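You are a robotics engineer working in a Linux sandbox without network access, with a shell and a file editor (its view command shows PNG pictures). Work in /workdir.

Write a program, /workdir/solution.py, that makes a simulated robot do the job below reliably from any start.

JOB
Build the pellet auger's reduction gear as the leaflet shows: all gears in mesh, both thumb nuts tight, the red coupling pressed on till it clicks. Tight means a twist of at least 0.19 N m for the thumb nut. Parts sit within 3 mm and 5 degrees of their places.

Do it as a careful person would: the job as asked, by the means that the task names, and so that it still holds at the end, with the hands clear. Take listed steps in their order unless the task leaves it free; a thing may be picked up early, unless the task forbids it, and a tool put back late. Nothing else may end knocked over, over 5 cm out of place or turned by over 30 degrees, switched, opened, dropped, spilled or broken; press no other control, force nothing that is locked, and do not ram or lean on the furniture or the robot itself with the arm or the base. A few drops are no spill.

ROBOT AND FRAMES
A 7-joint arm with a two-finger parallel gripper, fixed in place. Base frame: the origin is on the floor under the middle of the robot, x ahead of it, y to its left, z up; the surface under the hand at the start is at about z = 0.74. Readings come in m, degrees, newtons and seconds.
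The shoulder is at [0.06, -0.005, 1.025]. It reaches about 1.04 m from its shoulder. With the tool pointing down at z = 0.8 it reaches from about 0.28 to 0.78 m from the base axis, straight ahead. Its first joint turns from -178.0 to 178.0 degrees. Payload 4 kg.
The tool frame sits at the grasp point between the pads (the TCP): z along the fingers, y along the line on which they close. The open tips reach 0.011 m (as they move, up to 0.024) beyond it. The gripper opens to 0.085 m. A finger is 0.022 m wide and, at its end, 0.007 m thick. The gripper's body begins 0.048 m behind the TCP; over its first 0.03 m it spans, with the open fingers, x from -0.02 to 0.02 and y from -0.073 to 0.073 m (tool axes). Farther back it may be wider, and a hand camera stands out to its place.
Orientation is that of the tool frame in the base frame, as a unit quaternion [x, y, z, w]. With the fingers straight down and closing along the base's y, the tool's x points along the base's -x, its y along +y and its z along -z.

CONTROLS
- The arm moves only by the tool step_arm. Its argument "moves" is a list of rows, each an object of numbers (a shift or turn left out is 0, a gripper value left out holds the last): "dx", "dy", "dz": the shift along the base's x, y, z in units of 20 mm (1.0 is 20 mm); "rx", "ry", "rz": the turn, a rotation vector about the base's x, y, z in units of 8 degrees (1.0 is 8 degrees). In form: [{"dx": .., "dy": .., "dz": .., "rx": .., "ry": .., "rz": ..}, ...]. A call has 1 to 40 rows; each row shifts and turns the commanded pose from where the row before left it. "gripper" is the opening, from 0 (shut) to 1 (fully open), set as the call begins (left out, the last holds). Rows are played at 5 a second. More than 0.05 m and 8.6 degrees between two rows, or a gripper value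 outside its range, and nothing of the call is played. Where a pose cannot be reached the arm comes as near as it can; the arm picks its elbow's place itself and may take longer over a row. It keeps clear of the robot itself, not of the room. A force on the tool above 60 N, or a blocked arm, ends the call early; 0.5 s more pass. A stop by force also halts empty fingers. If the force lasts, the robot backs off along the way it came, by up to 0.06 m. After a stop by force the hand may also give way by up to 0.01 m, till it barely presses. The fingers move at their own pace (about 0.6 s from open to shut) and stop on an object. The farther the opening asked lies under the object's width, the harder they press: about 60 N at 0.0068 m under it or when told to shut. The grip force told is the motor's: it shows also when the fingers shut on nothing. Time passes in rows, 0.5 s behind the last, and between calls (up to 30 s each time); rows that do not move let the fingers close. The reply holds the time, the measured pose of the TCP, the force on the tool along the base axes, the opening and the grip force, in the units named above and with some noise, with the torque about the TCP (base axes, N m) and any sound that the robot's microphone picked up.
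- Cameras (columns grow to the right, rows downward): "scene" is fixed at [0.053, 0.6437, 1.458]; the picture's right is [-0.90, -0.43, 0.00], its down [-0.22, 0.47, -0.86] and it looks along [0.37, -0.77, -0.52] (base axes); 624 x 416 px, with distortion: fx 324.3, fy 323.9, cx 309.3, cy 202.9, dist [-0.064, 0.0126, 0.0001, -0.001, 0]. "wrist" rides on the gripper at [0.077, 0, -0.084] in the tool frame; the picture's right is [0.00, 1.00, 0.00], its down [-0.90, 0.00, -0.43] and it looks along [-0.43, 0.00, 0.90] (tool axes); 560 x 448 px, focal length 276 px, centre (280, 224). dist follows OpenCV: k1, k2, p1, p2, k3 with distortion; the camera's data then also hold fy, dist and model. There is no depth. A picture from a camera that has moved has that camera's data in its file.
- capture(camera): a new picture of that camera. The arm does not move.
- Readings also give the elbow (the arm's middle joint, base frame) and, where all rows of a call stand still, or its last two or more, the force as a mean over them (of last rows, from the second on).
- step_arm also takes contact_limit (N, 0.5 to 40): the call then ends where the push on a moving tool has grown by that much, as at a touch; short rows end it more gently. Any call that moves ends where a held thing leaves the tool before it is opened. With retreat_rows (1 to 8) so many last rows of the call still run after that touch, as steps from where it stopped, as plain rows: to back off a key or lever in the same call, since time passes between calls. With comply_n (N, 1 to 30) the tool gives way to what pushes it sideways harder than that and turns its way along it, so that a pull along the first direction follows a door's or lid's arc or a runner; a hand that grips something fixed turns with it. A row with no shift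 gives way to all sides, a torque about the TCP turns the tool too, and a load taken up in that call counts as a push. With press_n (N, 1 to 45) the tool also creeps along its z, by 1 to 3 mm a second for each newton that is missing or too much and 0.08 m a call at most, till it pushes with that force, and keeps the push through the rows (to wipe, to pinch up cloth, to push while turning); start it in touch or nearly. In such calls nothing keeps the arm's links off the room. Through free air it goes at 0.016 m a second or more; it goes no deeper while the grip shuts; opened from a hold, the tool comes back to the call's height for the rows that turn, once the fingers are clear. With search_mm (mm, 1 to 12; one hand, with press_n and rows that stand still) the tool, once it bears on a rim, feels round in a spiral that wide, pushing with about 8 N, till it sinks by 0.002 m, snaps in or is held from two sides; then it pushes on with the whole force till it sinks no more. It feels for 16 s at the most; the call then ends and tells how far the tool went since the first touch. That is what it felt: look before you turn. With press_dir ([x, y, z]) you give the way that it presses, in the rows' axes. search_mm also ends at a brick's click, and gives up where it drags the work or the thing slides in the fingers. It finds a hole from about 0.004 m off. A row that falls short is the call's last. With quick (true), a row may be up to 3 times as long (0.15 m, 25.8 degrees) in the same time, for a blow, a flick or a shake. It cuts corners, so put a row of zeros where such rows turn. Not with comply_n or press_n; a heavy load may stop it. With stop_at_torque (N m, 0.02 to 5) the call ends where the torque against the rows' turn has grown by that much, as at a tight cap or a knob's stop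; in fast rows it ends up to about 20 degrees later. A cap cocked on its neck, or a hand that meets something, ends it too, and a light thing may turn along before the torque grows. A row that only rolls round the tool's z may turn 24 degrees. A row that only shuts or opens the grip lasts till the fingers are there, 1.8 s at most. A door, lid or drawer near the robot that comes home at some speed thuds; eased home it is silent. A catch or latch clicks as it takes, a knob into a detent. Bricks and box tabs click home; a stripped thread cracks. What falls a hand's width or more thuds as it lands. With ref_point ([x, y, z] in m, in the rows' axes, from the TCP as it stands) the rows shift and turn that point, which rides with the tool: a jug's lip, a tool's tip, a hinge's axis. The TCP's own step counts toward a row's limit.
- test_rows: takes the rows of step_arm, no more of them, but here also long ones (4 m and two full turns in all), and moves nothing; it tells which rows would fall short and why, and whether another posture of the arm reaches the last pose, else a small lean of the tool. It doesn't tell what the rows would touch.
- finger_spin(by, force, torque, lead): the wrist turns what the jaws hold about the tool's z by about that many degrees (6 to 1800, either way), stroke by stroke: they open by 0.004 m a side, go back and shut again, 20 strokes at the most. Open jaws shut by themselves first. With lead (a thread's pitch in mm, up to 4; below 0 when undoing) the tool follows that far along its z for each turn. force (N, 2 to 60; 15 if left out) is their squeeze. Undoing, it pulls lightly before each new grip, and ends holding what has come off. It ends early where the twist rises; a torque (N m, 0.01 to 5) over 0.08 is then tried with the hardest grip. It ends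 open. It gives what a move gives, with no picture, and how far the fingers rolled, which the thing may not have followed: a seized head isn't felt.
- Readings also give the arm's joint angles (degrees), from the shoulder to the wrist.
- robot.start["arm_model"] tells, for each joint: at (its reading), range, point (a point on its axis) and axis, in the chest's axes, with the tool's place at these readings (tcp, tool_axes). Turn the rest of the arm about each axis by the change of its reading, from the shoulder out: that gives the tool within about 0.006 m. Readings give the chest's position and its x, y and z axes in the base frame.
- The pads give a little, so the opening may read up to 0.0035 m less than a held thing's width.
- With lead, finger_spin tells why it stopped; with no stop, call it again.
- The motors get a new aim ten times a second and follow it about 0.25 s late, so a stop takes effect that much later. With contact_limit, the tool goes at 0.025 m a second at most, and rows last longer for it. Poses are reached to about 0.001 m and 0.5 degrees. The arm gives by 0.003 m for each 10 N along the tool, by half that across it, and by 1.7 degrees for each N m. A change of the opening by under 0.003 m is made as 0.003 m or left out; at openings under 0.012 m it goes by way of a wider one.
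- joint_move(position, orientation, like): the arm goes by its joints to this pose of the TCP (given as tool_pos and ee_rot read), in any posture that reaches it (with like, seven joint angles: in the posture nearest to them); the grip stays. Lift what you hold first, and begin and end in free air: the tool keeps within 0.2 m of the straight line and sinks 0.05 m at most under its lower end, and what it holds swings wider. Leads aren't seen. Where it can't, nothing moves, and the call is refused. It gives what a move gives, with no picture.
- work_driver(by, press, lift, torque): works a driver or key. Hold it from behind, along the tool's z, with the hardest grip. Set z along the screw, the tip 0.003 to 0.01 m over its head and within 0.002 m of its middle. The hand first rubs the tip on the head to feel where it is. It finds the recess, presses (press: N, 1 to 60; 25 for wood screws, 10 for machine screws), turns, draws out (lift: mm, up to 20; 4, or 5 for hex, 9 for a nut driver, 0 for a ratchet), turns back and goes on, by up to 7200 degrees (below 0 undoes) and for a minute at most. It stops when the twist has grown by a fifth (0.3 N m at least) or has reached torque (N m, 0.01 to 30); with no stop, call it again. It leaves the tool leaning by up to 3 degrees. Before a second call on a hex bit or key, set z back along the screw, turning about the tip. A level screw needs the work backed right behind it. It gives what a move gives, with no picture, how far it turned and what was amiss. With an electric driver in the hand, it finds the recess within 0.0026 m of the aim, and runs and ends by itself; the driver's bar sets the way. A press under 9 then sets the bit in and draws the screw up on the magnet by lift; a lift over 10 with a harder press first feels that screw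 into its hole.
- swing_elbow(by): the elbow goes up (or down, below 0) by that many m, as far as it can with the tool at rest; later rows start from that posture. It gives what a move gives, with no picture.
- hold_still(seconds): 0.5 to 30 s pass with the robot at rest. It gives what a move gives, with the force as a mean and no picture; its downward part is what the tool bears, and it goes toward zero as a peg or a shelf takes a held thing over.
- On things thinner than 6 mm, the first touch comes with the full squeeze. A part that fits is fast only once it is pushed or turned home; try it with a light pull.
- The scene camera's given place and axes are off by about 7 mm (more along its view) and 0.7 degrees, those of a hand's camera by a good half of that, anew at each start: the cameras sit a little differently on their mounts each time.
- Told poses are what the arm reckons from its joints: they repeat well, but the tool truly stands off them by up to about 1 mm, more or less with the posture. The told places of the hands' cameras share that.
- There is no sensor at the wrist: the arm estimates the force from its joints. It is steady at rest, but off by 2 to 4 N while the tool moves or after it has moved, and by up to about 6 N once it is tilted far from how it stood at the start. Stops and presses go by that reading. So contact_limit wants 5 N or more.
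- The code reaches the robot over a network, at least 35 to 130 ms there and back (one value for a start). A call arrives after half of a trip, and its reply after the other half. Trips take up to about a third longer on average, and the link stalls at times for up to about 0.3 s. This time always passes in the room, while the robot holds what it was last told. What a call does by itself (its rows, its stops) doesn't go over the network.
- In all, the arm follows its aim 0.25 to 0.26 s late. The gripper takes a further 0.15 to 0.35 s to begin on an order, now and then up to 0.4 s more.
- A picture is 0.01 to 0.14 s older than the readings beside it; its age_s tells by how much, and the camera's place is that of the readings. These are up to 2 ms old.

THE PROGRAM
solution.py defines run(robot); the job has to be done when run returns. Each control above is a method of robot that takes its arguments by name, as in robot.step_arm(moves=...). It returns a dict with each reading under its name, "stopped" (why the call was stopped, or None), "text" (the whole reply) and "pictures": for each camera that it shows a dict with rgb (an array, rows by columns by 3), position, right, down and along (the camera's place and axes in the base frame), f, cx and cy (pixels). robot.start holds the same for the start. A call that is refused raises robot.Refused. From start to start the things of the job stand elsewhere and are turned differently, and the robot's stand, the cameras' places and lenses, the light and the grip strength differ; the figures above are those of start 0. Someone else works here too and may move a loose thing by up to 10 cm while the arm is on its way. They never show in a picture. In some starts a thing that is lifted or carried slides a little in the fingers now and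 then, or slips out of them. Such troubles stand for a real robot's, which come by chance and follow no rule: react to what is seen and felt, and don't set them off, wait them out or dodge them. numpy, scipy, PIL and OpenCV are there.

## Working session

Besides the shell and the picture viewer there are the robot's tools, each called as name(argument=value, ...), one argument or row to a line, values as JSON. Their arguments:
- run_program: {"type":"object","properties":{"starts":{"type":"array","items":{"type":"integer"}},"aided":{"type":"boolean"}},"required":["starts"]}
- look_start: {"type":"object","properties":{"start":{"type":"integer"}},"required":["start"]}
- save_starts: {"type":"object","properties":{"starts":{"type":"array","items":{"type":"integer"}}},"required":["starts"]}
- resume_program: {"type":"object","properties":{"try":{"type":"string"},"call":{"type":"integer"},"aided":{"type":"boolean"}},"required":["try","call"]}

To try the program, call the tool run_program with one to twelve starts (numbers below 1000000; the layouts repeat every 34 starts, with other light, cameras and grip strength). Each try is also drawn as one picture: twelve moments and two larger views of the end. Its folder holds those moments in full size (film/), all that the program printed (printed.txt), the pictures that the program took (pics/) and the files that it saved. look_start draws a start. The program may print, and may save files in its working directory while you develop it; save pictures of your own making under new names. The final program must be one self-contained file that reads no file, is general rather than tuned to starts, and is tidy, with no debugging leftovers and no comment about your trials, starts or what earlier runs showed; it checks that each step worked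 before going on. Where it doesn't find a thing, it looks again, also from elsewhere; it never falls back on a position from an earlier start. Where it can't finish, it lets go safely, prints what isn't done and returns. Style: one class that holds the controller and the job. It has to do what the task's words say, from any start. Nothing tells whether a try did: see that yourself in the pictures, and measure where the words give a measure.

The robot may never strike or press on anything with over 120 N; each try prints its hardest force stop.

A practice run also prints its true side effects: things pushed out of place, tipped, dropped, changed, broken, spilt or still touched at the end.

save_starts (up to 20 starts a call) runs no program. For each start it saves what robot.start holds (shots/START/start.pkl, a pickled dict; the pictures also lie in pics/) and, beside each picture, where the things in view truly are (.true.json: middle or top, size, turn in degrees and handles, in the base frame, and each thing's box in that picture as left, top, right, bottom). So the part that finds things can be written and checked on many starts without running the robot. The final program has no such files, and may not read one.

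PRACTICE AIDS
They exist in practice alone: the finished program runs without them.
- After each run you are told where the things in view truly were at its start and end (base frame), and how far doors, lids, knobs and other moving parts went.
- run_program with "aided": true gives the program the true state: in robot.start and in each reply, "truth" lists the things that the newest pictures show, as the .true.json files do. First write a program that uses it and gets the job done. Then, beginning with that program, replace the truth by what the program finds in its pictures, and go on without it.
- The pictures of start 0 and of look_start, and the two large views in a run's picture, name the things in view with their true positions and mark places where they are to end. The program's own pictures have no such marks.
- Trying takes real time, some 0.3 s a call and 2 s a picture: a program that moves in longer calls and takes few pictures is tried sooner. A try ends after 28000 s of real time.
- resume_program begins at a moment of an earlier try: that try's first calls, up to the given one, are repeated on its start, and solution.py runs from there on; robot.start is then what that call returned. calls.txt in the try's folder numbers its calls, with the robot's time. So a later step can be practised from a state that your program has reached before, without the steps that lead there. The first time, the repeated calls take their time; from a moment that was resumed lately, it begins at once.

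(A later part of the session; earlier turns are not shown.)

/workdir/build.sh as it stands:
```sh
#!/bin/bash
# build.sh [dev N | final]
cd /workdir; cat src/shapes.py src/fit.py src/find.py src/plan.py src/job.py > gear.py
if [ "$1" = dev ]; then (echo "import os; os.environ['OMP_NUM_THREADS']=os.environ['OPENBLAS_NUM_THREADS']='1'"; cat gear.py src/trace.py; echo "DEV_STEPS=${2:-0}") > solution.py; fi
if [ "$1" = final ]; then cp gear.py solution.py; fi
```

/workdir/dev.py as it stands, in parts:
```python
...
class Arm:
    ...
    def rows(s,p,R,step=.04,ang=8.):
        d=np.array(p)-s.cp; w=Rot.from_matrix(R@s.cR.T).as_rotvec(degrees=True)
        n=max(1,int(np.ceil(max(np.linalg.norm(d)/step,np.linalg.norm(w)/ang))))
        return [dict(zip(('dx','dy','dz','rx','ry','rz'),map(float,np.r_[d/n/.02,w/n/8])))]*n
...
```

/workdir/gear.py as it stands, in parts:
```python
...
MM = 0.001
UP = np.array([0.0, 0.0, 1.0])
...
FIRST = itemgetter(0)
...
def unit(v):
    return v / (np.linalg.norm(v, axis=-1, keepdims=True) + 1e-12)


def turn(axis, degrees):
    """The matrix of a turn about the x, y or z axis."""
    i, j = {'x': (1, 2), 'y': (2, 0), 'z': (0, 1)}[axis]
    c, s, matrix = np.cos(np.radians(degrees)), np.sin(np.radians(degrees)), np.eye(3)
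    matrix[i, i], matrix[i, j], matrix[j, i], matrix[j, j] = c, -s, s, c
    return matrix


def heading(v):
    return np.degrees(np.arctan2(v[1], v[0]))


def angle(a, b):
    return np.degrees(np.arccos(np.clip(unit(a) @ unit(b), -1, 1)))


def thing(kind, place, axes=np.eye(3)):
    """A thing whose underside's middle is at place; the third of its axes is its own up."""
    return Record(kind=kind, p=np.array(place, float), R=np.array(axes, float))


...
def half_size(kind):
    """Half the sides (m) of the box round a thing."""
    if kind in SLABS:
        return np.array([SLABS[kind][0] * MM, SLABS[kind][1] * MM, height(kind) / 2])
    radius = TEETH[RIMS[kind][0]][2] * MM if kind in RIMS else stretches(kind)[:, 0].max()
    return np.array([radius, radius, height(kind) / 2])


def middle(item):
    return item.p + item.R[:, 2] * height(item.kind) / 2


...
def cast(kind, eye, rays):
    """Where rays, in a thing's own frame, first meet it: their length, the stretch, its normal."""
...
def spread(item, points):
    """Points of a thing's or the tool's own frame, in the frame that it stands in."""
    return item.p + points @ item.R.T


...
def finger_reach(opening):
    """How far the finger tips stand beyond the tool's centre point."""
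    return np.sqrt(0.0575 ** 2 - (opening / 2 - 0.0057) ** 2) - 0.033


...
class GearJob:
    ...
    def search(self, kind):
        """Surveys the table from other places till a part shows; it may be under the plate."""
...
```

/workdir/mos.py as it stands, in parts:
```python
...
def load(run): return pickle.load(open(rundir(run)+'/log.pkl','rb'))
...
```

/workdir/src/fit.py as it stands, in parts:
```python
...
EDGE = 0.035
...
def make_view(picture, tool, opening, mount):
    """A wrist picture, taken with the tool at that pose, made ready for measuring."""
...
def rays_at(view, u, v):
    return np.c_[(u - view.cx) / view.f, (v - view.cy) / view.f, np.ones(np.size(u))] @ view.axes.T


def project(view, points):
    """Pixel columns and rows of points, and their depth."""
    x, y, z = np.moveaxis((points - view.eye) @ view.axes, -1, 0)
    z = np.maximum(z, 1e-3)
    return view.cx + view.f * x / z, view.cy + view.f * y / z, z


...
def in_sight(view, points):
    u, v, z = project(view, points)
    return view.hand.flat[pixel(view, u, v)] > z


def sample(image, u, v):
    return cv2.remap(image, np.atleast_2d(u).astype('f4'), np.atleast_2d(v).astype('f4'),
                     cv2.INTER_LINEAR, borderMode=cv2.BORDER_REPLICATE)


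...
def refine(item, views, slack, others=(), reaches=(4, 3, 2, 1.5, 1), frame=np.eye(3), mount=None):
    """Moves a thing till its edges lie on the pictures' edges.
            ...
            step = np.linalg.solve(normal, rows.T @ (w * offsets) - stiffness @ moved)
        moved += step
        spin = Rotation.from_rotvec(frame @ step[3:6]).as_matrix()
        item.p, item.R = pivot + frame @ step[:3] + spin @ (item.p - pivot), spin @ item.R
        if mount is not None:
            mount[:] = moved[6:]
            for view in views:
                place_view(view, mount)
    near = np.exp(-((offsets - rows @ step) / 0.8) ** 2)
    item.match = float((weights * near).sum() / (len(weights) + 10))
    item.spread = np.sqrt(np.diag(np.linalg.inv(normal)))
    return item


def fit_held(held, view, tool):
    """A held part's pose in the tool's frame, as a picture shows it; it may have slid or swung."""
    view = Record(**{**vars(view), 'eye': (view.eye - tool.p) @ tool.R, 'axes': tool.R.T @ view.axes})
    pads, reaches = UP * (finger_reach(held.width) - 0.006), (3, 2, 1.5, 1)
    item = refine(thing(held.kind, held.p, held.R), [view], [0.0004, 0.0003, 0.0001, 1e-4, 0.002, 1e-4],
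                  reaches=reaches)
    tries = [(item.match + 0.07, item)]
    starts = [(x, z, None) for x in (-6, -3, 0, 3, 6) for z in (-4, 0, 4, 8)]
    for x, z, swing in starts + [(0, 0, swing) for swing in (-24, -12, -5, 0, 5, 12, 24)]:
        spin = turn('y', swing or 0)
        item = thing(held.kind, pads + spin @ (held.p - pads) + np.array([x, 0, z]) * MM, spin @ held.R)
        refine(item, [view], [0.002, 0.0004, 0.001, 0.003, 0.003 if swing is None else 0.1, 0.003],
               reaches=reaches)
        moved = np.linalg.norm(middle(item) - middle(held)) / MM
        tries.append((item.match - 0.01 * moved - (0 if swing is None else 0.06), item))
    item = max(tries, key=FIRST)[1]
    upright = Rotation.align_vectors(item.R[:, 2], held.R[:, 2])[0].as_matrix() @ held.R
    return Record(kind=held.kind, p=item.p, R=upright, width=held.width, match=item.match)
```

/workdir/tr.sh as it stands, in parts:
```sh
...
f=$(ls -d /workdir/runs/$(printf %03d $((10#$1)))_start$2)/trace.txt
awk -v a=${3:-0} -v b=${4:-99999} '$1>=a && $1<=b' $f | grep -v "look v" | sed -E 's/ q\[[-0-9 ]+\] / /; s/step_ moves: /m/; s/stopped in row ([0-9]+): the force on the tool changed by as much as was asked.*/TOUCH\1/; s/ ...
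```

View /workdir/tmp/a.png

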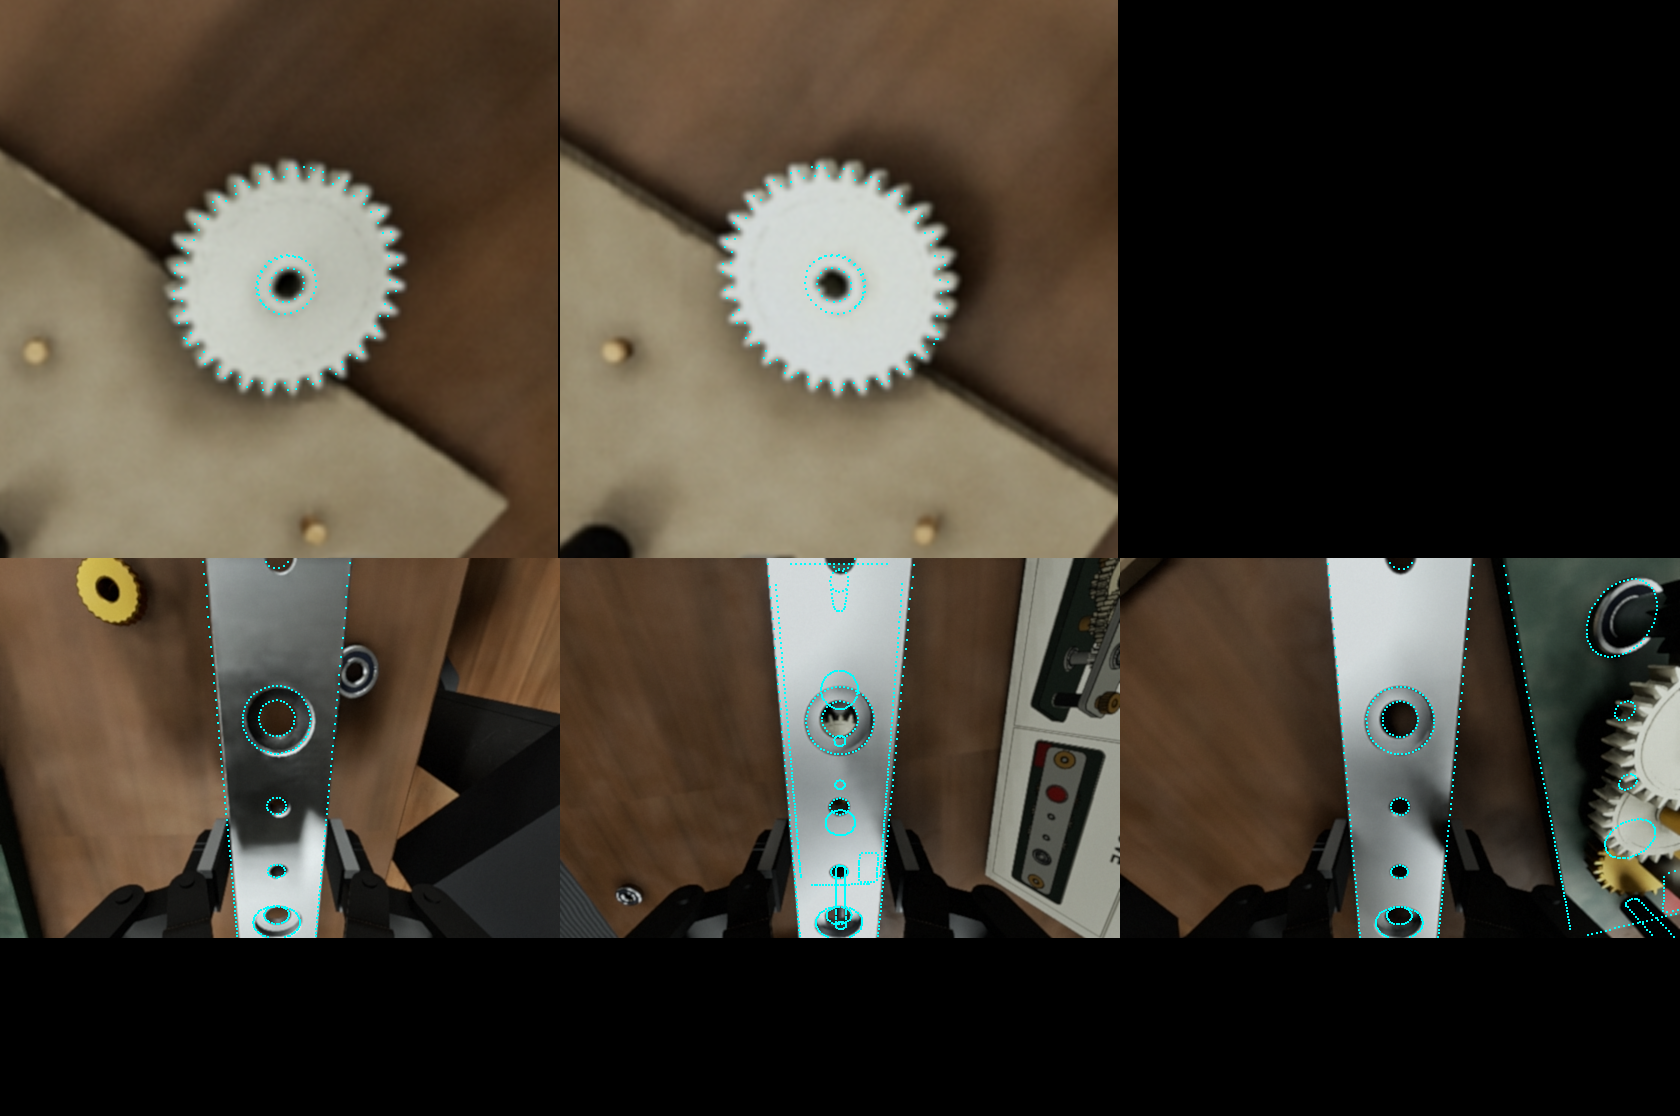

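```bash
cd /workdir && for s in 4 6 7 9; do grep -B3 "!! .*slipped" runs/023_start$s/trace.txt | grep -v "look v\|^--\|line_up" | sed -E 's/ q\[[-0-9 ]+\] / /; s/step_ moves: /m/' | cut -c1-170 | head -12; done; python3 - <<'E'
from PIL import Image
im=Image.open('/workdir/runs/023_start7/film.png'); print(im.size)
E
ls runs/023_start7/film | head -20
```

```text
 210.8   fit_held v42 -> <held bearing [-0.3 -0.3 27. ] a-0.0 m0.49>
 212.5   .113 m14 p[0.5185 0.3814 0.8243] e[72.9  0.  19.3] 34.2 L57.3 F[-2.4  1.7  0.4] w0.0 stopped in row 5: the held thing left the tool; the commanded pose is now th
 212.5   !! the bearing slipped from the fingers
 414.7   .249 m1, gripper: 0.0 p[0.5109 0.3313 0.783 ] F[0.7 2.5 1.6] w0.0143 
 416.2   .250 m5 p[0.511  0.3316 0.8029] e[0.1 0.1 0.1] 0.1 L37.2 F[0.6 1.9 0.2] w0.0143 
 417.4   .251 m3 p[0.5106 0.3315 0.8278] e[-0.3 -0.  -0. ] 0.1 L62.1 F[-1.3  0.5  0.1] w0.0 stopped in row 3: the held thing left the tool; the commanded pose is now the 
 417.4   !! the short spacer slipped from the fingers
 851.3   .544 m1, gripper: 0.0 p[ 0.7506 -0.0375  0.7819] F[-0.8  1.   0.6] w0.017 
 852.8   .545 m5 p[ 0.7507 -0.0372  0.8023] e[0.2 0.1 0.5] 0.0 L21.9 F[ 0.4 -0.3 -1.9] w0.017 
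 854.1   .546 m3 p[ 0.7504 -0.0375  0.8272] e[-0.2 -0.2  0.3] 0.0 L46.8 F[-1.7 -0.3 -2.7] w0.0 stopped in row 3: the held thing left the tool; the commanded pose is now t
 854.1   !! the long spacer slipped from the fingers
1339.8   fit_held v255 -> <held plate [ 0.2 -0.  23.6] a-0.1 m0.60>
1139.0 recover 
1140.3  .786 m3 p[0.4054 0.4633 0.8728] F[-0.2 -0.4 -3.3] w0.046 
1141.4  .787 m6 p[0.4054 0.4635 0.8904] e[ -0.    0.2 -12.7] 0.3 L126.0 F[-1.6 -1.6 -0.9] w0.0163 stopped in row 4: the held thing left the tool; the commanded pose is no
1141.4  !! the plate slipped from the fingers
 768.0   fit_held v132 -> <held plate [ 0.2  0.6 23.7] a-0.1 m0.52>
 772.8   .490 m27 p[0.4065 0.3774 0.863 ] e[-33.9 -21.5  -9.7] 33.3 L99.3 F[-0.5  0.7 -0.1] w0.0144 stopped in row 20: the held thing left the tool; the commanded pose is
 772.8   !! the plate slipped from the fingers
 964.6   fit_held v207 -> <held plate [ 0.3 -0.  23.7] a-0.5 m0.62>
 965.7   .650 m2 p[0.4042 0.2424 0.7725] e[0.7 0.1 0.8] 0.3 L8.8 F[-1.  -1.1  1.1] w0.044 
 966.5   .651 m9, contact_limit: 5 p[0.4048 0.2422 0.7745] e[ 1.3 -0.1 18.8] 0.4 L10.8 F[-1.2 -2.   1.7] w0.0 stopped in row 1: the force on the tool changed by as much a
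 966.5   !! the plate slipped from the fingers
(1280, 1000)
00_0s.png
01_127s.png
02_331s.png
03_866s.png
04_1341s.png
05_2034s.png
06_2928s.png
07_3604s.png
08_4443s.png
09_5755s.png
10_7073s.png
11_8327s.png
```

```bash
cd /workdir && cat > lw.py <<'E'
import sys,re
# lw.py RUN starts [all]: per step, what happened in lower
for s in sys.argv[2].split(','):
    o=[];on=0;k=''
    for l in open(f'/workdir/runs/{int(sys.argv[1]):03d}_start{s}/trace.txt'):
        w=l.split()
        if len(w)<2: continue
        if w[1]=='fit_part': k=l.split('<')[1].rstrip('>\n')
        if w[1]=='lower' and len(w)==2: on=1;q=[];t=w[0]
        elif w[1]=='lower':
            on=0
            if len(q)>1 or len(sys.argv)>3: o.append(f'{t} {k}: '+' '.join(q)+' '+w[3][0])
        elif on and w[1][0]=='.':
            L=re.search(r' L(-?[\d.]+)',l); q.append(('S' if 'search_mm' in l else 'C' if 'comply' in l else 't' if 'contact_limit' in l else 'w')+(L.group(1) if L else '?'))
    print('==',s); print('\n'.join(x[:170] for x in o))
E
python3 lw.py 23 4,6,7,9,3,13
```

```text
== 4
171.2 pin 19.2 6: t14.8 S6.6 T
249.3 bearing -57.5 11: t16.0 S14.2 T
299.5 bearing 57.5 11: t15.0 S12.4 T
361.7 short spacer 19.2 16: t59.5 C59.2 t59.2 C59.2 t58.7 C58.4 t56.8 C35.8 t14.7 T
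453.5 short spacer 19.2 16: t60.6 S60.4 t60.0 C59.8 t59.4 C59.0 t58.6 C38.9 t15.1 T
562.7 wheel -57.5 10.5: t16.5 S15.3 t15.0 w16.3 t14.9 w15.7 t14.9 C14.8 t14.8 w15.5 t14.7 w15.2 F
601.0 wheel -57.5 10.5: t22.9 S14.5 t14.5 w14.7 t14.4 w15.1 t14.4 C14.3 t14.7 w15.0 t14.3 w15.2 F
627.0 wheel -57.5 10.5: t14.4 w14.8 t14.4 w15.7 t14.3 w14.9 t14.2 C13.9 t13.9 w14.6 t14.2 w15.2 F
754.7 short spacer -19.2 43: t51.1 C45.1 t42.9 T
789.2 double gear 19.2 29: t41.1 w41.5 t30.3 T
821.8 long spacer -111 16: t77.3 S15.6 t15.6 T
893.2 long spacer 111 16: t79.5 S16.7 T
934.2 pinion 57.5 11.5: t14.3 w15.2 t14.2 w14.4 t14.2 w15.3 t14.2 C14.2 t14.1 w14.1 t14.0 w14.7 F
956.2 pinion 57.5 11.5: t13.9 w14.4 t13.6 w13.6 t13.6 w14.8 t13.6 C13.6 t13.4 w13.9 t13.5 w13.5 T
== 6
130.9 pin -19.2 6: t17.5 S7.5 t7.5 C7.5 t7.5 C7.6 t7.6 C7.6 t7.6 C7.6 t7.6 C7.6 T
181.1 pin 19.2 6: t16.5 S6.5 T
261.6 bearing 57.5 11: t15.4 S14.0 T
314.2 short spacer 19.2 16: t59.7 C59.4 t59.5 C59.1 t58.6 C58.6 t58.6 C58.4 t58.6 C58.5 t58.7 C58.6 F
340.6 short spacer 19.2 16: t58.4 C58.3 t58.5 C58.2 t58.0 C57.8 t29.3 C13.5 t13.2 T
404.1 short spacer 19.2 16: t64.8 S58.9 t58.8 C58.6 t58.8 C58.6 t58.6 C58.3 t58.5 C58.1 t58.3 C57.9 T
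515.4 double gear -19.2 16: t17.7 w18.5 t17.8 w19.0 t17.5 T
585.5 short spacer -19.2 43: t44.8 C44.8 t44.8 C44.8 t44.8 C44.8 t45.2 C44.9 t45.0 C44.9 t44.9 C44.8 T
671.2 long spacer -111 16: t76.6 S13.5 t14.4 T
747.1 pinion 57.5 11.5: t22.2 w22.6 t21.9 w22.6 t22.0 w22.5 t21.9 C21.2 t21.1 F
765.3 pinion 57.5 11.5: t22.1 w23.1 t22.2 w22.4 t22.0 w22.4 t21.9 C20.8 t21.1 F
== 7
172.2 pin 19.2 6: t7.7 C7.7 t7.7 C7.7 t7.7 C7.7 t7.7 C7.7 t7.7 C7.7 t7.7 C7.7 T
225.1 bearing -57.5 11: t15.8 S13.5 T
293.9 bearing 57.5 11: t15.2 S13.3 T
388.7 wheel -57.5 10.5: t17.0 S15.6 t15.6 w15.8 t16.2 w16.8 t16.1 C15.8 t15.7 w15.9 t16.1 w16.7 F
427.4 wheel -57.5 10.5: t16.2 w16.9 t16.2 w16.7 t15.8 w17.4 t15.9 C15.7 t15.6 w15.7 t15.8 w17.4 F
450.3 wheel -57.5 10.5: t15.9 w16.8 t15.7 w17.1 t15.8 w16.3 t15.7 C15.5 t15.6 w15.8 t15.8 w16.5 F
577.2 short spacer -19.2 43: t52.3 C45.9 t42.4 T
611.4 double gear 19.2 29: t41.5 w42.1 t41.6 w42.2 t30.3 T
649.1 long spacer -111 16: t17.6 C17.6 t17.6 C17.6 t17.6 C17.6 t17.6 C17.6 t17.6 C17.6 t17.6 C17.6 T
== 9
248.2 bearing 57.5 11: t14.9 S13.8 T
309.4 short spacer 19.2 16: t53.0 C40.1 t16.4 T
379.4 double gear -19.2 16: t28.5 w29.1 t28.4 w29.2 t16.4 T
458.0 double gear 19.2 29: t40.6 w41.0 t29.6 T
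490.2 long spacer -111 16: t64.4 C59.1 t15.7 T
== 3
174.8 pin 19.2 6: t16.9 S6.9 T
260.4 bearing 57.5 11: t15.0 S13.1 T
425.9 double gear -19.2 16: t18.4 w18.8 t18.4 w18.7 t18.2 w19.2 t18.2 C18.1 t18.1 w18.1 t18.1 w19.1 T
584.9 long spacer -111 16: t64.8 C43.8 t16.3 T
625.2 long spacer 111 16: t64.2 C45.2 t16.1 T
660.7 pinion 57.5 11.5: t21.9 w22.3 t21.9 w22.4 t21.8 w22.1 t21.8 C21.0 t21.3 F
== 13
250.8 bearing 57.5 11: t15.4 S13.1 T
305.2 short spacer 19.2 16: t59.3 C59.2 t58.5 C58.1 t57.7 C35.2 t19.1 C12.0 T
496.6 double gear 19.2 29: t40.6 w41.9 t30.0 T
529.2 long spacer -111 16: t77.5 S16.1 t16.1 T
603.3 pinion 57.5 11.5: t22.1 w22.5 t22.3 w22.8 t22.2 w22.5 t22.1 C20.9 t21.6 w22.1 t21.6 w22.2 F
```

```bash
cd /workdir && python3 - <<'E'
p='/workdir/src/fit.py'; s=open(p).read()
a=s.index("def fit_held(")
s=s[:a]+'''def fit_held(held, view, tool, play=0.0001):
    """A held part's pose in the tool's frame, as a picture shows it.

    One picture hardly tells a shift along the line of sight, so the likely ways to move come
    first: by play to the side, or down under its weight. A larger shift or a swing has to show well.
    """
    view = Record(**{**vars(view), 'eye': (view.eye - tool.p) @ tool.R, 'axes': tool.R.T @ view.axes})
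    frame = turn('y', heading(-tool.R[2, [2, 0]]))
    pads, tries = UP * (finger_reach(held.width) - 0.006), []
    moves = [(0, sunk, 0) for sunk in (0, -2.5, 1.5, 3, 5, 7, 9, 12, 15)]
    moves += [(aside, 0, 0) for aside in (-6, -3, 3, 6)]
    moves += [(0, sunk, swing) for sunk in (0, 6) for swing in (-24, -12, -4, 4, 12, 24)]
    for aside, sunk, swing in moves:
        spin = turn('y', swing)
        item = thing(held.kind, pads + spin @ (held.p - pads) + frame @ [aside, 0, sunk] * MM, spin @ held.R)
        slack = [0.001 if aside or swing else 0.0001 if sunk else play, 0.0003, 0.001 if sunk else 0.0001,
                 1e-4, 0.05 if swing else 0.001, 1e-4]
        refine(item, [view], slack, reaches=(3, 2, 1.5, 1), frame=frame)
        doubt = (0.04 * (sunk != 0) + 0.004 * abs(sunk) + 0.07 * (aside != 0)
                 + (0.04 if held.kind == 'plate' else 0.15) * (swing != 0))
        tries.append((item.match - doubt, item))
    item = max(tries, key=FIRST)[1]
    upright = Rotation.align_vectors(item.R[:, 2], held.R[:, 2])[0].as_matrix() @ held.R
    return Record(kind=held.kind, p=item.p, R=upright, width=held.width, match=item.match)
'''
open(p,'w').write(s)
E
./build.sh; cat > tmp/h3.py <<'E'
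import sys; sys.path.insert(0,'/workdir')
from dv import *
H=pickle.load(open('tmp/held.pkl','rb')); E={}
for k,seq in H.items():
    for q in seq:
        h=h0=q[0]['state']['held']; h=Record(**{**vars(h),'p':h.p-q[0]['tool'].R[2]*.0005}); o=[]
        for i,d in enumerate(q[:3]):
            v=make_view(d['picture'],d['tool'],d['opening'],d['state']['mount'])
            h=fit_held(h,v,d['tool'],0.0007 if i==0 else .0001)
            if d['true'] is not None: o.append(np.r_[(middle(h)-d['true'])*1e3,angle(h.R[:,2],h0.R[:,2]),h.match])
        if not o: continue
        o=np.array(o); E.setdefault(h.kind,[]).append(o[-1])
        if abs(o[-1,0])>1.3 or abs(o[-1,2])>1.6 or o[-1,3]>1: print(k[1],q[0]['n'],h.kind,' '.join('(%.1f %.1f %.1f a%.0f m%.2f)'%tuple(x) for x in o))
for k,e in E.items(): print(k,len(e),np.median(e,0),np.std(e,0))
E
OMP_NUM_THREADS=1 python3 tmp/h3.py
```

```text
4 28 pin (-1.5 0.3 0.7 a0 m0.48) (-1.8 0.1 0.2 a0 m0.46) (-1.8 -0.1 0.8 a0 m0.48)
4 64 short spacer (1.7 0.1 -2.3 a0 m0.45) (0.9 -0.0 -1.8 a0 m0.47) (1.4 0.2 -2.2 a0 m0.53)
4 104 wheel (-0.0 -0.2 -1.1 a0 m0.49) (2.0 0.2 -4.1 a0 m0.55) (2.1 0.4 -4.4 a0 m0.53)
4 147 long spacer (-2.0 0.1 0.5 a0 m0.52) (-2.1 0.0 0.9 a0 m0.50) (-1.5 -0.4 0.6 a0 m0.50)
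4 161 long spacer (-0.7 0.3 -1.6 a0 m0.69) (-2.1 -0.2 0.8 a0 m0.65) (-2.5 0.4 1.7 a0 m0.62)
6 28 pin (0.0 -0.2 -2.0 a0 m0.34) (-0.5 0.4 -1.6 a0 m0.28) (4.0 -0.3 -1.6 a0 m0.45)
6 35 pin (-1.3 -0.0 -0.9 a0 m0.35) (-0.8 -0.6 -0.9 a0 m0.30) (2.7 0.1 -1.1 a0 m0.46)
6 49 bearing (-0.8 -0.3 0.2 a0 m0.46) (-1.6 0.3 -0.1 a0 m0.46) (-1.5 -0.1 -0.5 a0 m0.44)
6 71 short spacer (1.3 -0.2 -0.1 a0 m0.50) (1.2 0.7 -1.3 a0 m0.51) (1.4 0.9 -1.0 a0 m0.44)
6 88 double gear (0.6 0.1 -0.5 a0 m0.45) (1.8 -0.7 -3.0 a0 m0.41) (1.4 -0.1 -2.4 a0 m0.40)
6 106 short spacer (0.7 -0.2 -1.1 a0 m0.41) (0.3 0.2 -1.5 a0 m0.42) (0.8 -0.8 -1.7 a0 m0.44)
6 127 long spacer (-0.4 -0.4 0.4 a0 m0.41) (0.2 -0.0 -2.8 a0 m0.45) (-0.7 -0.6 -2.7 a0 m0.47)
6 134 pinion (-1.2 -0.3 -0.8 a0 m0.49) (-1.7 -0.6 -0.4 a0 m0.37) (-0.6 -0.9 3.6 a0 m0.39)
6 157 plate (-0.1 -0.5 -0.8 a0 m0.52) (0.8 -0.1 -1.5 a0 m0.62) (1.1 -0.8 -2.0 a0 m0.61)
7 53 bearing (-1.4 -0.3 -0.0 a0 m0.59) (-1.7 -0.2 -0.1 a0 m0.57) (-1.6 0.5 0.1 a0 m0.56)
7 67 wheel (-1.6 -0.5 0.5 a0 m0.51) (4.2 -0.8 -10.0 a0 m0.46) (1.4 -0.3 -3.6 a0 m0.55)
7 96 short spacer (-1.7 0.0 1.4 a0 m0.59) (-1.7 0.1 1.5 a0 m0.50) (-2.0 0.2 1.2 a0 m0.56)
13 42 bearing (-0.3 -0.5 1.3 a0 m0.57) (-1.2 -0.6 0.8 a0 m0.55) (-1.3 -0.2 1.1 a0 m0.52)
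13 90 short spacer (1.1 -0.4 -0.4 a0 m0.42) (1.1 -0.2 -1.1 a0 m0.49) (1.5 0.0 -0.5 a0 m0.52)
13 111 long spacer (0.9 -0.2 -0.6 a1 m0.61) (0.9 -0.2 -1.4 a1 m0.64) (1.4 -0.2 -1.2 a1 m0.65)
3 28 pin (-1.3 0.2 0.0 a0 m0.24) (-0.8 0.2 0.0 a0 m0.22) (-1.2 0.1 8.0 a0 m0.34)
3 35 pin (-2.2 0.3 0.2 a0 m0.38) (-2.5 0.3 7.8 a23 m0.39) (-5.0 0.3 6.7 a0 m0.34)
3 68 wheel (-0.0 -0.4 -0.6 a0 m0.48) (0.0 0.3 -1.7 a0 m0.58) (-0.4 0.3 -1.7 a0 m0.55)
3 89 double gear (12.3 0.0 -5.6 a0 m0.45) (12.4 -0.4 -5.5 a0 m0.19)
3 103 long spacer (-1.5 -0.0 0.3 a2 m0.52) (-1.9 0.6 -0.2 a2 m0.57) (-2.2 -0.3 0.0 a2 m0.57)
3 110 long spacer (-0.9 -0.5 -0.2 a0 m0.35) (-1.9 -0.3 0.5 a1 m0.55) (-1.4 -0.7 -0.5 a1 m0.59)
9 28 pin (-0.4 -0.1 0.6 a0 m0.38) (-0.8 0.4 -0.0 a0 m0.36) (4.2 0.1 -0.4 a0 m0.44)
9 56 short spacer (-0.3 0.1 -0.4 a0 m0.51) (-0.4 -0.6 -0.4 a4 m0.59) (-0.5 -0.2 0.1 a4 m0.62)
9 77 short spacer (0.2 0.0 -0.5 a0 m0.52) (-0.3 -0.8 -0.2 a4 m0.60) (-0.8 0.1 -0.1 a4 m0.55)
9 117 plate (0.1 -0.7 0.1 a0 m0.48) (0.5 -0.4 -0.4 a1 m0.59) (0.0 -0.8 0.3 a1 m0.55)
9 150 plate (-0.3 -0.8 -0.2 a1 m0.61) (0.3 -0.5 0.2 a1 m0.57) (0.3 -1.3 0.1 a1 m0.57)
pin 12 [-0.09 -0.01 -0.89  0.01  0.45] [2.47 0.29 3.11 0.18 0.07]
bearing 13 [-0.53  0.05  0.15  0.01  0.49] [0.58 0.53 0.48 0.   0.06]
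short spacer 17 [-0.41 -0.06 -0.17  0.    0.49] [0.95 0.44 0.82 1.26 0.07]
wheel 8 [-0.21  0.05 -1.28  0.01  0.53] [0.95 0.37 1.87 0.01 0.03]
double gear 13 [ 0.22 -0.29 -0.54  0.01  0.46] [3.41 0.67 1.6  0.01 0.08]
long spacer 12 [-0.48 -0.31 -0.71  0.04  0.58] [1.14 0.32 1.06 0.72 0.09]
pinion 6 [-0.66 -0.06 -0.5   0.01  0.48] [0.41 0.37 1.59 0.01 0.05]
plate 16 [ 0.09 -0.71 -0.77  0.08  0.56] [0.45 0.61 0.63 0.41 0.05]
```

```bash
cd /workdir && python3 - <<'E'
p='/workdir/src/fit.py'; s=open(p).read()
a=s.index("def fit_held(")
s=s[:a]+'''def fit_held(held, view, tool):
    """A held part's pose in the tool's frame: as it was, unless a picture shows that it has moved.

    One picture hardly tells a shift along the line of sight, so the likeliest move comes first:
    down under its weight. A shift to the side or a swing has to show better than that.
    """
    view = Record(**{**vars(view), 'eye': (view.eye - tool.p) @ tool.R, 'axes': tool.R.T @ view.axes})
    frame = turn('y', heading(-tool.R[2, [2, 0]]))
    pads, tries = UP * (finger_reach(held.width) - 0.006), []
    moves = [(0, sunk, 0) for sunk in (0, -4, 3, 5, 7, 9, 12, 15)]
    moves += [(aside, 0, 0) for aside in (-7, -4, 4, 7)]
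    moves += [(0, sunk, swing) for sunk in (0, 6) for swing in (-24, -12, -5, 5, 12, 24)]
    for aside, sunk, swing in moves:
        spin = turn('y', swing)
        item = thing(held.kind, pads + spin @ (held.p - pads) + frame @ [aside, 0, sunk] * MM, spin @ held.R)
        slack = [0.001 if aside or swing else 0.0001, 0.0003, 0.0001 if aside else 0.001,
                 1e-4, 0.05 if swing else 0.001, 1e-4]
        refine(item, [view], slack, reaches=(2, 1.5, 1), frame=frame)
        doubt = (0.06 * (sunk != 0) + 0.004 * abs(sunk) + 0.15 * (aside != 0)
                 + (0.08 if held.kind == 'plate' else 0.25) * (swing != 0))
        tries.append((item.ends - doubt, item))
    item = max(tries, key=FIRST)[1]
    if np.linalg.norm(item.p - held.p) < 0.002 and angle(item.R[:, 2], held.R[:, 2]) < 1.5:
        return Record(**{**vars(held), 'match': item.ends})
    upright = Rotation.align_vectors(item.R[:, 2], held.R[:, 2])[0].as_matrix() @ held.R
    return Record(kind=held.kind, p=item.p * [1, 0, 1], R=upright, width=held.width, match=item.ends)
'''
s=s.replace('''    near = np.exp(-((offsets - rows @ step) / 0.8) ** 2)
    item.match = float((weights * near).sum() / (len(weights) + 10))
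    item.spread = np.sqrt(np.diag(np.linalg.inv(normal)))
''','''    found = weights * np.exp(-((offsets - rows @ step) / 0.8) ** 2)
    across = 1 - unit(rows[:, :3])[:, 1] ** 2
    item.match = float(found.sum() / (len(found) + 10))
    item.ends = float(found @ across / (across.sum() + 3))
''')
open(p,'w').write(s)
E
./build.sh; sed -i 's/,0.0007 if i==0 else .0001)/)/; s/enumerate(q\[:3\])/enumerate(q[:2])/' tmp/h3.py; OMP_NUM_THREADS=1 python3 tmp/h3.py
```

```text
4 64 short spacer (1.7 0.2 -4.2 a0 m0.52) (0.9 0.1 -3.7 a0 m0.46)
4 147 long spacer (-0.2 0.0 -3.0 a0 m0.55) (-0.3 0.0 -2.6 a0 m0.51)
4 161 long spacer (-0.3 0.6 -1.1 a0 m0.62) (-2.7 -0.3 2.2 a0 m0.61)
4 168 pinion (-0.4 0.0 -0.9 a0 m0.56) (-0.4 0.8 -3.2 a0 m0.50)
6 49 bearing (0.2 -0.1 0.2 a0 m0.53) (0.9 0.6 -2.9 a0 m0.38)
6 134 pinion (-0.9 -0.1 -0.8 a0 m0.57) (-1.4 -0.0 -0.4 a0 m0.42)
6 146 plate (-0.4 -0.4 -2.7 a4 m0.47) (0.6 -0.3 -2.7 a4 m0.50)
7 53 bearing (-0.2 -0.3 -2.9 a0 m0.51) (-0.6 -0.6 -3.0 a0 m0.49)
7 67 wheel (-1.7 -0.5 0.5 a0 m0.53) (0.1 -0.9 -7.3 a0 m0.49)
13 35 pin (1.1 -0.4 4.3 a0 m0.37) (1.5 -0.4 3.8 a22 m0.57)
13 42 bearing (1.6 -0.9 -2.2 a0 m0.41) (0.7 -0.7 -2.7 a0 m0.44)
13 49 bearing (0.9 -0.6 0.5 a0 m0.44) (1.5 -0.2 0.5 a0 m0.43)
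13 56 short spacer (0.4 -0.3 1.0 a0 m0.41) (0.8 -1.4 -2.4 a0 m0.46)
13 104 long spacer (2.2 -0.7 -1.2 a0 m0.42) (1.7 -0.7 -0.6 a0 m0.50)
13 111 long spacer (1.7 -0.8 -0.4 a0 m0.46) (1.8 -0.5 -1.2 a0 m0.58)
3 35 pin (0.0 0.2 -3.5 a0 m0.29) (6.2 0.2 -3.5 a0 m0.37)
3 68 wheel (0.3 -0.1 -0.6 a0 m0.51) (0.3 0.4 -2.6 a0 m0.55)
3 82 short spacer (0.8 0.4 0.2 a0 m0.36) (0.9 0.2 -3.7 a0 m0.43)
3 89 double gear (12.1 0.4 -6.1 a0 m0.51) (12.2 -0.3 -6.1 a0 m0.22)
3 117 pinion (-0.9 0.1 -0.3 a0 m0.56) (-1.8 -0.0 -0.8 a0 m0.43)
9 49 bearing (0.9 0.5 -0.1 a0 m0.59) (1.4 0.1 0.7 a0 m0.41)
9 70 double gear (2.1 0.6 0.2 a0 m0.51) (2.2 -0.2 -0.0 a0 m0.40)
9 77 short spacer (0.9 0.2 -0.5 a0 m0.52) (1.5 -0.6 -3.5 a0 m0.49)
9 117 plate (1.0 -0.4 0.1 a0 m0.56) (1.4 -0.3 -0.3 a0 m0.60)
9 150 plate (0.3 -0.7 -0.1 a0 m0.42) (0.6 -0.5 -2.3 a0 m0.58)
pin 12 [-0.39  0.12  0.14  0.    0.48] [1.91 0.46 1.61 6.06 0.14]
bearing 13 [ 0.56 -0.01  0.12  0.    0.48] [0.7  0.52 1.32 0.   0.05]
short spacer 17 [ 0.36  0.06 -1.08  0.    0.49] [0.64 0.56 1.27 0.   0.06]
wheel 8 [ 0.13 -0.06 -0.69  0.    0.55] [0.38 0.46 2.33 0.   0.03]
double gear 13 [ 0.21 -0.17 -0.38  0.    0.46] [3.27 0.54 1.54 0.   0.09]
long spacer 12 [-0.3  -0.21 -0.41  0.    0.51] [1.18 0.43 1.15 0.   0.09]
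pinion 6 [-0.05 -0.03 -0.73  0.    0.44] [1.03 0.58 0.97 0.   0.03]
plate 16 [ 0.14 -0.33 -0.72  0.    0.54] [0.53 0.34 0.73 0.97 0.07]
```

```bash
cd /workdir && python3 - <<'E'
p='/workdir/src/fit.py'; s=open(p).read()
a=s.index("def fit_held(")
s=s[:a]+'''def hand_view(view, tool):
    """A view in the frame of the tool, with a map of the edges that run across the picture."""
    gx, gy = ((cv2.Sobel(view.image, -1, dx, 1 - dx, scale=1 / 8) ** 2).sum(2) for dx in (1, 0))
    ridges = np.sqrt(gy / (gx + gy + (0.6 * EDGE) ** 2)) * (gx + gy) ** 0.2
    ridges = cv2.GaussianBlur(ridges, (0, 0), 0.8) - cv2.GaussianBlur(ridges, (0, 0), 2.5)
    return Record(**{**vars(view), 'eye': (view.eye - tool.p) @ tool.R, 'axes': tool.R.T @ view.axes,
                     'ridges': ridges})


def imprint(held, view, tool):
    """How a part looks that has just been gripped: points in its own frame, and the edges there."""
    view = hand_view(view, tool)
    v, u = np.indices(view.hand.shape).reshape(2, -1)
    rays = rays_at(view, u, v)
    near = np.flatnonzero(np.linalg.norm(np.cross(unit(rays), middle(held) - view.eye), axis=1)
                          < np.linalg.norm(half_size(held.kind)))
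    depth = np.full(view.hand.shape, 9, 'f4')
    depth.flat[near] = np.minimum(cast(held.kind, (view.eye - held.p) @ held.R, rays[near] @ held.R)[0], 9)
    depth = cv2.erode(depth, np.ones((5, 1))).ravel()
    on = np.flatnonzero(depth < view.hand.ravel())
    on = on[::len(on) // 6000 * 2 + 1]
    return (view.eye + rays[on] * depth[on, None] - held.p) @ held.R, view.ridges.flat[on]


def fit_held(held, view, tool):
    """A held part's pose in the tool's frame, found by comparing a picture with its imprint.

    One picture hardly tells a shift along the line of sight, so the likeliest move comes first:
    down under its weight. A shift to the side or a swing has to show better than that.
    """
    view, (points, ridges) = hand_view(view, tool), held.imprint
    frame = turn('y', heading(-tool.R[2, [2, 0]]))
    pads, tries = UP * (finger_reach(held.width) - 0.006), []
    moves = [(0, sunk, 0) for sunk in np.arange(-6, 20, 0.5)] + [(aside, 0, 0) for aside in np.arange(-8, 8.5, 0.5)]
    moves += [(0, sunk, swing) for sunk in np.arange(-2, 16) for swing in (-25, -18, -12, -7, -3, 3, 7, 12, 18, 25)]
    for aside, sunk, swing in moves:
        spin = turn('y', swing)
        item = Record(**{**vars(held), 'R': spin @ held.R,
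                         'p': pads + spin @ (held.p - pads) + frame @ [aside, 0, sunk] * MM})
        places = spread(item, points)
        seen = sample(view.ridges, *project(view, places)[:2])[0] * in_sight(view, places)
        item.match = float(unit(seen) @ unit(ridges))
        doubt = (0.06 * bool(aside or sunk or swing) + 0.004 * abs(sunk) + 0.015 * abs(aside)
                 + 0.06 * bool(aside) + (0.12 + 0.004 * abs(swing)) * bool(swing))
        tries.append((item.match - doubt, item))
    return max(tries, key=FIRST)[1]
'''
s=s.replace('''    found = weights * np.exp(-((offsets - rows @ step) / 0.8) ** 2)
    across = 1 - unit(rows[:, :3])[:, 1] ** 2
    item.match = float(found.sum() / (len(found) + 10))
    item.ends = float(found @ across / (across.sum() + 3))
''','''    item.match = float(weights @ np.exp(-((offsets - rows @ step) / 0.8) ** 2) / (len(weights) + 10))
''')
open(p,'w').write(s)
E
./build.sh; cat > tmp/h3.py <<'E'
import sys; sys.path.insert(0,'/workdir')
from dv import *
H=pickle.load(open('tmp/held.pkl','rb')); E={}; t0=time.time(); n=0
for k,seq in H.items():
    for q in seq:
        h=h0=q[0]['state']['held']; o=[]
        for i,d in enumerate(q[:3]):
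            v=make_view(d['picture'],d['tool'],d['opening'],d['state']['mount'])
            if i==0: h.imprint=imprint(h,v,d['tool']); continue
            h=fit_held(h,v,d['tool']); n+=1
            tr=(d['true']-q[0]['true'])*1e3 if d['true'] is not None and q[0]['true'] is not None else np.zeros(3)
            o.append(np.r_[(middle(h)-middle(h0))[[0,2]]*1e3,angle(h.R[:,2],h0.R[:,2]),h.match,tr[[0,2]]])
        if not o: continue
        o=np.array(o); E.setdefault(h.kind,[]).extend(o[:,3])
        if abs(o[:,:3]).max()>.1 or abs(o[:,4:]).max()>1.8: print(k[1],q[0]['n'],h.kind,' '.join('(%.1f %.1f a%.0f m%.2f | %.1f %.1f)'%tuple(x) for x in o))
for k,e in E.items(): print(k,len(e),np.percentile(e,[0,10,50]))
print((time.time()-t0)/n)
E
OMP_NUM_THREADS=1 python3 tmp/h3.py
```

```text
4 35 pin (0.0 0.0 a0 m0.93 | 0.4 -0.0) (0.0 0.5 a0 m0.88 | -0.3 0.1)
4 64 short spacer (0.0 0.0 a0 m0.65 | 0.8 -0.5) (-0.0 -0.5 a0 m0.61 | 0.2 -0.1)
4 104 wheel (-0.0 3.0 a0 m0.48 | -0.1 3.0) (-0.0 3.0 a0 m0.39 | -0.1 3.4)
4 119 wheel (0.0 0.0 a0 m0.80 | -0.1 -0.7) (-0.0 0.5 a0 m0.89 | 0.4 -0.5)
4 126 double gear (-0.0 -1.0 a0 m0.63 | 0.0 0.7) (-0.0 -0.5 a0 m0.62 | -0.4 0.2)
4 133 short spacer (0.0 -0.5 a0 m0.86 | -0.4 0.2) (0.0 -0.5 a0 m0.81 | 0.0 -0.4)
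4 161 long spacer (-0.6 -0.8 a0 m0.55 | -0.9 -0.5) (-0.6 -0.8 a0 m0.50 | -0.4 -1.4)
4 168 pinion (-0.0 2.0 a0 m0.83 | -0.1 2.3) (-0.0 2.0 a0 m0.77 | -0.2 1.8)
4 189 plate (0.0 0.5 a0 m0.78 | -0.2 -0.4) (0.0 0.5 a0 m0.85 | -0.2 0.1)
4 200 plate (0.0 0.5 a0 m0.78 | -0.2 1.0) (0.0 0.0 a0 m0.84 | -0.2 0.0)
6 35 pin (0.0 -0.5 a0 m0.72 | -0.5 -0.0) (0.0 -0.5 a0 m0.71 | -0.1 0.2)
6 42 bearing (-0.0 1.0 a0 m0.52 | -0.3 0.8) (-0.0 1.0 a0 m0.59 | 0.4 0.7)
6 56 short spacer (-0.0 0.5 a0 m0.83 | -0.2 -0.2) (-0.0 0.5 a0 m0.77 | -0.8 -0.6)
6 71 short spacer (0.5 -1.4 a0 m0.65 | 0.6 -0.2) (0.5 -1.4 a0 m0.50 | 0.4 -0.6)
6 78 wheel (0.0 -0.5 a0 m0.84 | 0.1 -0.4) (0.0 -0.5 a0 m0.82 | 0.4 -0.4)
6 106 short spacer (0.0 -0.5 a0 m0.66 | 0.4 0.4) (0.0 -0.5 a0 m0.58 | -0.2 0.6)
6 113 double gear (-0.0 1.5 a0 m0.64 | -0.4 1.1) (-0.0 1.0 a0 m0.66 | -1.3 0.4)
6 120 long spacer (-0.0 0.5 a0 m0.71 | -0.0 -0.2) (-0.0 0.5 a0 m0.72 | -0.3 -0.1)
6 127 long spacer (0.2 -1.0 a0 m0.65 | -0.1 -0.1) (0.2 -1.0 a0 m0.68 | 0.8 -0.2)
6 134 pinion (0.0 0.0 a0 m0.80 | 0.5 -0.4) (-0.0 0.5 a0 m0.83 | -0.6 -0.5)
6 157 plate (-0.0 1.0 a0 m0.62 | -0.0 0.8) (-0.0 1.0 a0 m0.75 | -0.4 1.2)
7 37 pin (0.0 -1.0 a0 m0.70 | 0.0 -0.5) (0.0 -0.5 a0 m0.72 | 0.1 0.1)
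7 53 bearing (-0.0 0.5 a0 m0.67 | 0.3 0.1) (-0.0 0.5 a0 m0.66 | 0.3 -0.0)
7 60 short spacer (0.0 0.0 a0 m0.85 | 0.4 0.8) (-0.0 -0.5 a0 m0.84 | -0.1 0.5)
7 67 wheel (-3.1 11.7 a3 m0.50 | -3.0 11.5) (-3.1 11.7 a3 m0.50 | -2.6 11.4)
7 82 wheel (0.0 0.0 a0 m0.75 | 0.4 -0.5) (-0.0 0.5 a0 m0.74 | 0.9 0.1)
7 103 double gear (-0.0 -0.5 a0 m0.62 | -0.5 0.5) (-0.0 -0.5 a0 m0.49 | -0.1 0.3)
7 110 long spacer (0.0 0.0 a0 m0.80 | -0.1 0.7) (-0.1 0.5 a0 m0.87 | 0.2 0.4)
7 117 long spacer (0.0 0.0 a0 m0.79 | 0.6 0.8) (0.2 -0.5 a0 m0.82 | 0.4 0.1)
7 473 coupling (0.0 1.0 a0 m0.71 | 0.0 0.0)
13 35 pin (-0.0 0.5 a0 m0.60 | -0.1 0.1) (-0.0 0.5 a0 m0.63 | -0.1 -0.5)
13 83 double gear (0.0 -0.5 a0 m0.56 | 0.4 0.1) (0.0 -1.0 a0 m0.64 | 0.8 -0.1)
13 118 pinion (1.0 -0.0 a0 m0.83 | 0.6 0.2) (1.0 -0.5 a0 m0.84 | 0.6 0.0)
13 128 plate (0.0 0.0 a0 m0.19 | 0.6 -0.0) (0.0 1.0 a0 m0.37 | 0.4 -0.1)
13 139 plate (-1.0 -0.0 a0 m0.59 | 0.4 0.2) (-0.5 -0.0 a0 m0.81 | -0.4 -0.6)
13 150 plate (0.0 -1.0 a0 m0.61 | 0.8 -0.1) (-0.0 -0.0 a0 m0.75 | 0.5 0.3)
3 28 pin (0.0 0.0 a0 m0.87 | -0.6 -0.0) (-0.0 -0.5 a0 m0.79 | -0.1 -0.2)
3 35 pin (0.0 0.5 a0 m0.77 | 0.2 -0.0) (0.0 0.5 a0 m0.74 | 0.3 -0.4)
3 42 bearing (0.0 1.0 a0 m0.48 | 0.9 0.7) (0.0 1.0 a0 m0.55 | 0.6 0.6)
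3 49 bearing (0.0 0.0 a0 m0.58 | -0.6 -0.6) (0.0 0.5 a0 m0.66 | -0.4 -0.5)
3 56 short spacer (1.4 -0.6 a0 m0.46 | 0.3 0.5)
3 61 short spacer (0.0 0.5 a0 m0.82 | 0.4 0.0) (0.0 0.5 a0 m0.75 | 0.1 -0.4)
3 68 wheel (-0.0 -1.0 a0 m0.51 | -0.1 -0.1) (-0.0 -1.0 a0 m0.53 | 0.4 -0.1)
3 75 double gear (0.1 -0.5 a0 m0.64 | 0.6 -0.1) (0.1 -0.5 a0 m0.53 | -0.1 -0.6)
3 89 double gear (-2.6 1.5 a0 m0.45 | -0.0 -0.1)
3 117 pinion (-0.0 0.5 a0 m0.91 | 0.8 0.5) (0.0 -0.5 a0 m0.89 | -0.2 -0.2)
3 146 plate (0.0 0.0 a0 m0.67 | -0.2 0.1) (0.0 -0.5 a0 m0.84 | -0.7 -0.2)
9 28 pin (0.0 0.0 a0 m0.86 | 0.4 0.6) (-0.0 0.5 a0 m0.84 | 0.7 1.0)
9 42 bearing (-0.0 -0.5 a0 m0.72 | 0.0 0.1) (-0.0 -0.5 a0 m0.66 | 0.1 -0.3)
9 49 bearing (-0.0 -0.5 a0 m0.78 | -0.4 -0.8) (-0.0 -0.5 a0 m0.68 | 0.2 -1.0)
9 63 wheel (0.0 0.0 a0 m0.30 | -0.6 0.5) (0.0 2.5 a0 m0.44 | 0.1 -0.3)
9 70 double gear (0.0 -0.5 a0 m0.62 | -0.1 0.2) (0.0 -0.5 a0 m0.68 | 0.6 -0.2)
9 77 short spacer (0.0 -1.0 a0 m0.68 | -0.6 -0.3) (0.0 -1.0 a0 m0.62 | -0.1 -0.5)
9 102 long spacer (0.0 0.0 a0 m0.94 | 0.9 -1.1) (-0.1 0.5 a0 m0.91 | 0.5 -1.0)
9 109 pinion (-0.0 -0.5 a0 m0.74 | -0.6 -0.1) (-0.0 0.5 a0 m0.85 | -0.4 -0.1)
9 117 plate (0.5 -0.0 a0 m0.65 | -0.4 0.4) (0.5 -0.5 a0 m0.73 | -0.1 -0.5)
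9 128 plate (0.0 0.0 a0 m0.60 | -0.3 0.4) (0.2 0.5 a0 m0.67 | 0.5 0.0)
pin 24 [0.6  0.67 0.76]
bearing 24 [0.46 0.51 0.66]
short spacer 33 [0.46 0.59 0.71]
wheel 16 [0.3  0.42 0.63]
double gear 25 [0.24 0.47 0.64]
long spacer 24 [0.5  0.66 0.81]
pinion 12 [0.74 0.77 0.83]
plate 30 [0.19 0.36 0.7 ]
coupling 2 [0.71 0.71 0.75]
0.10327606828589188
```

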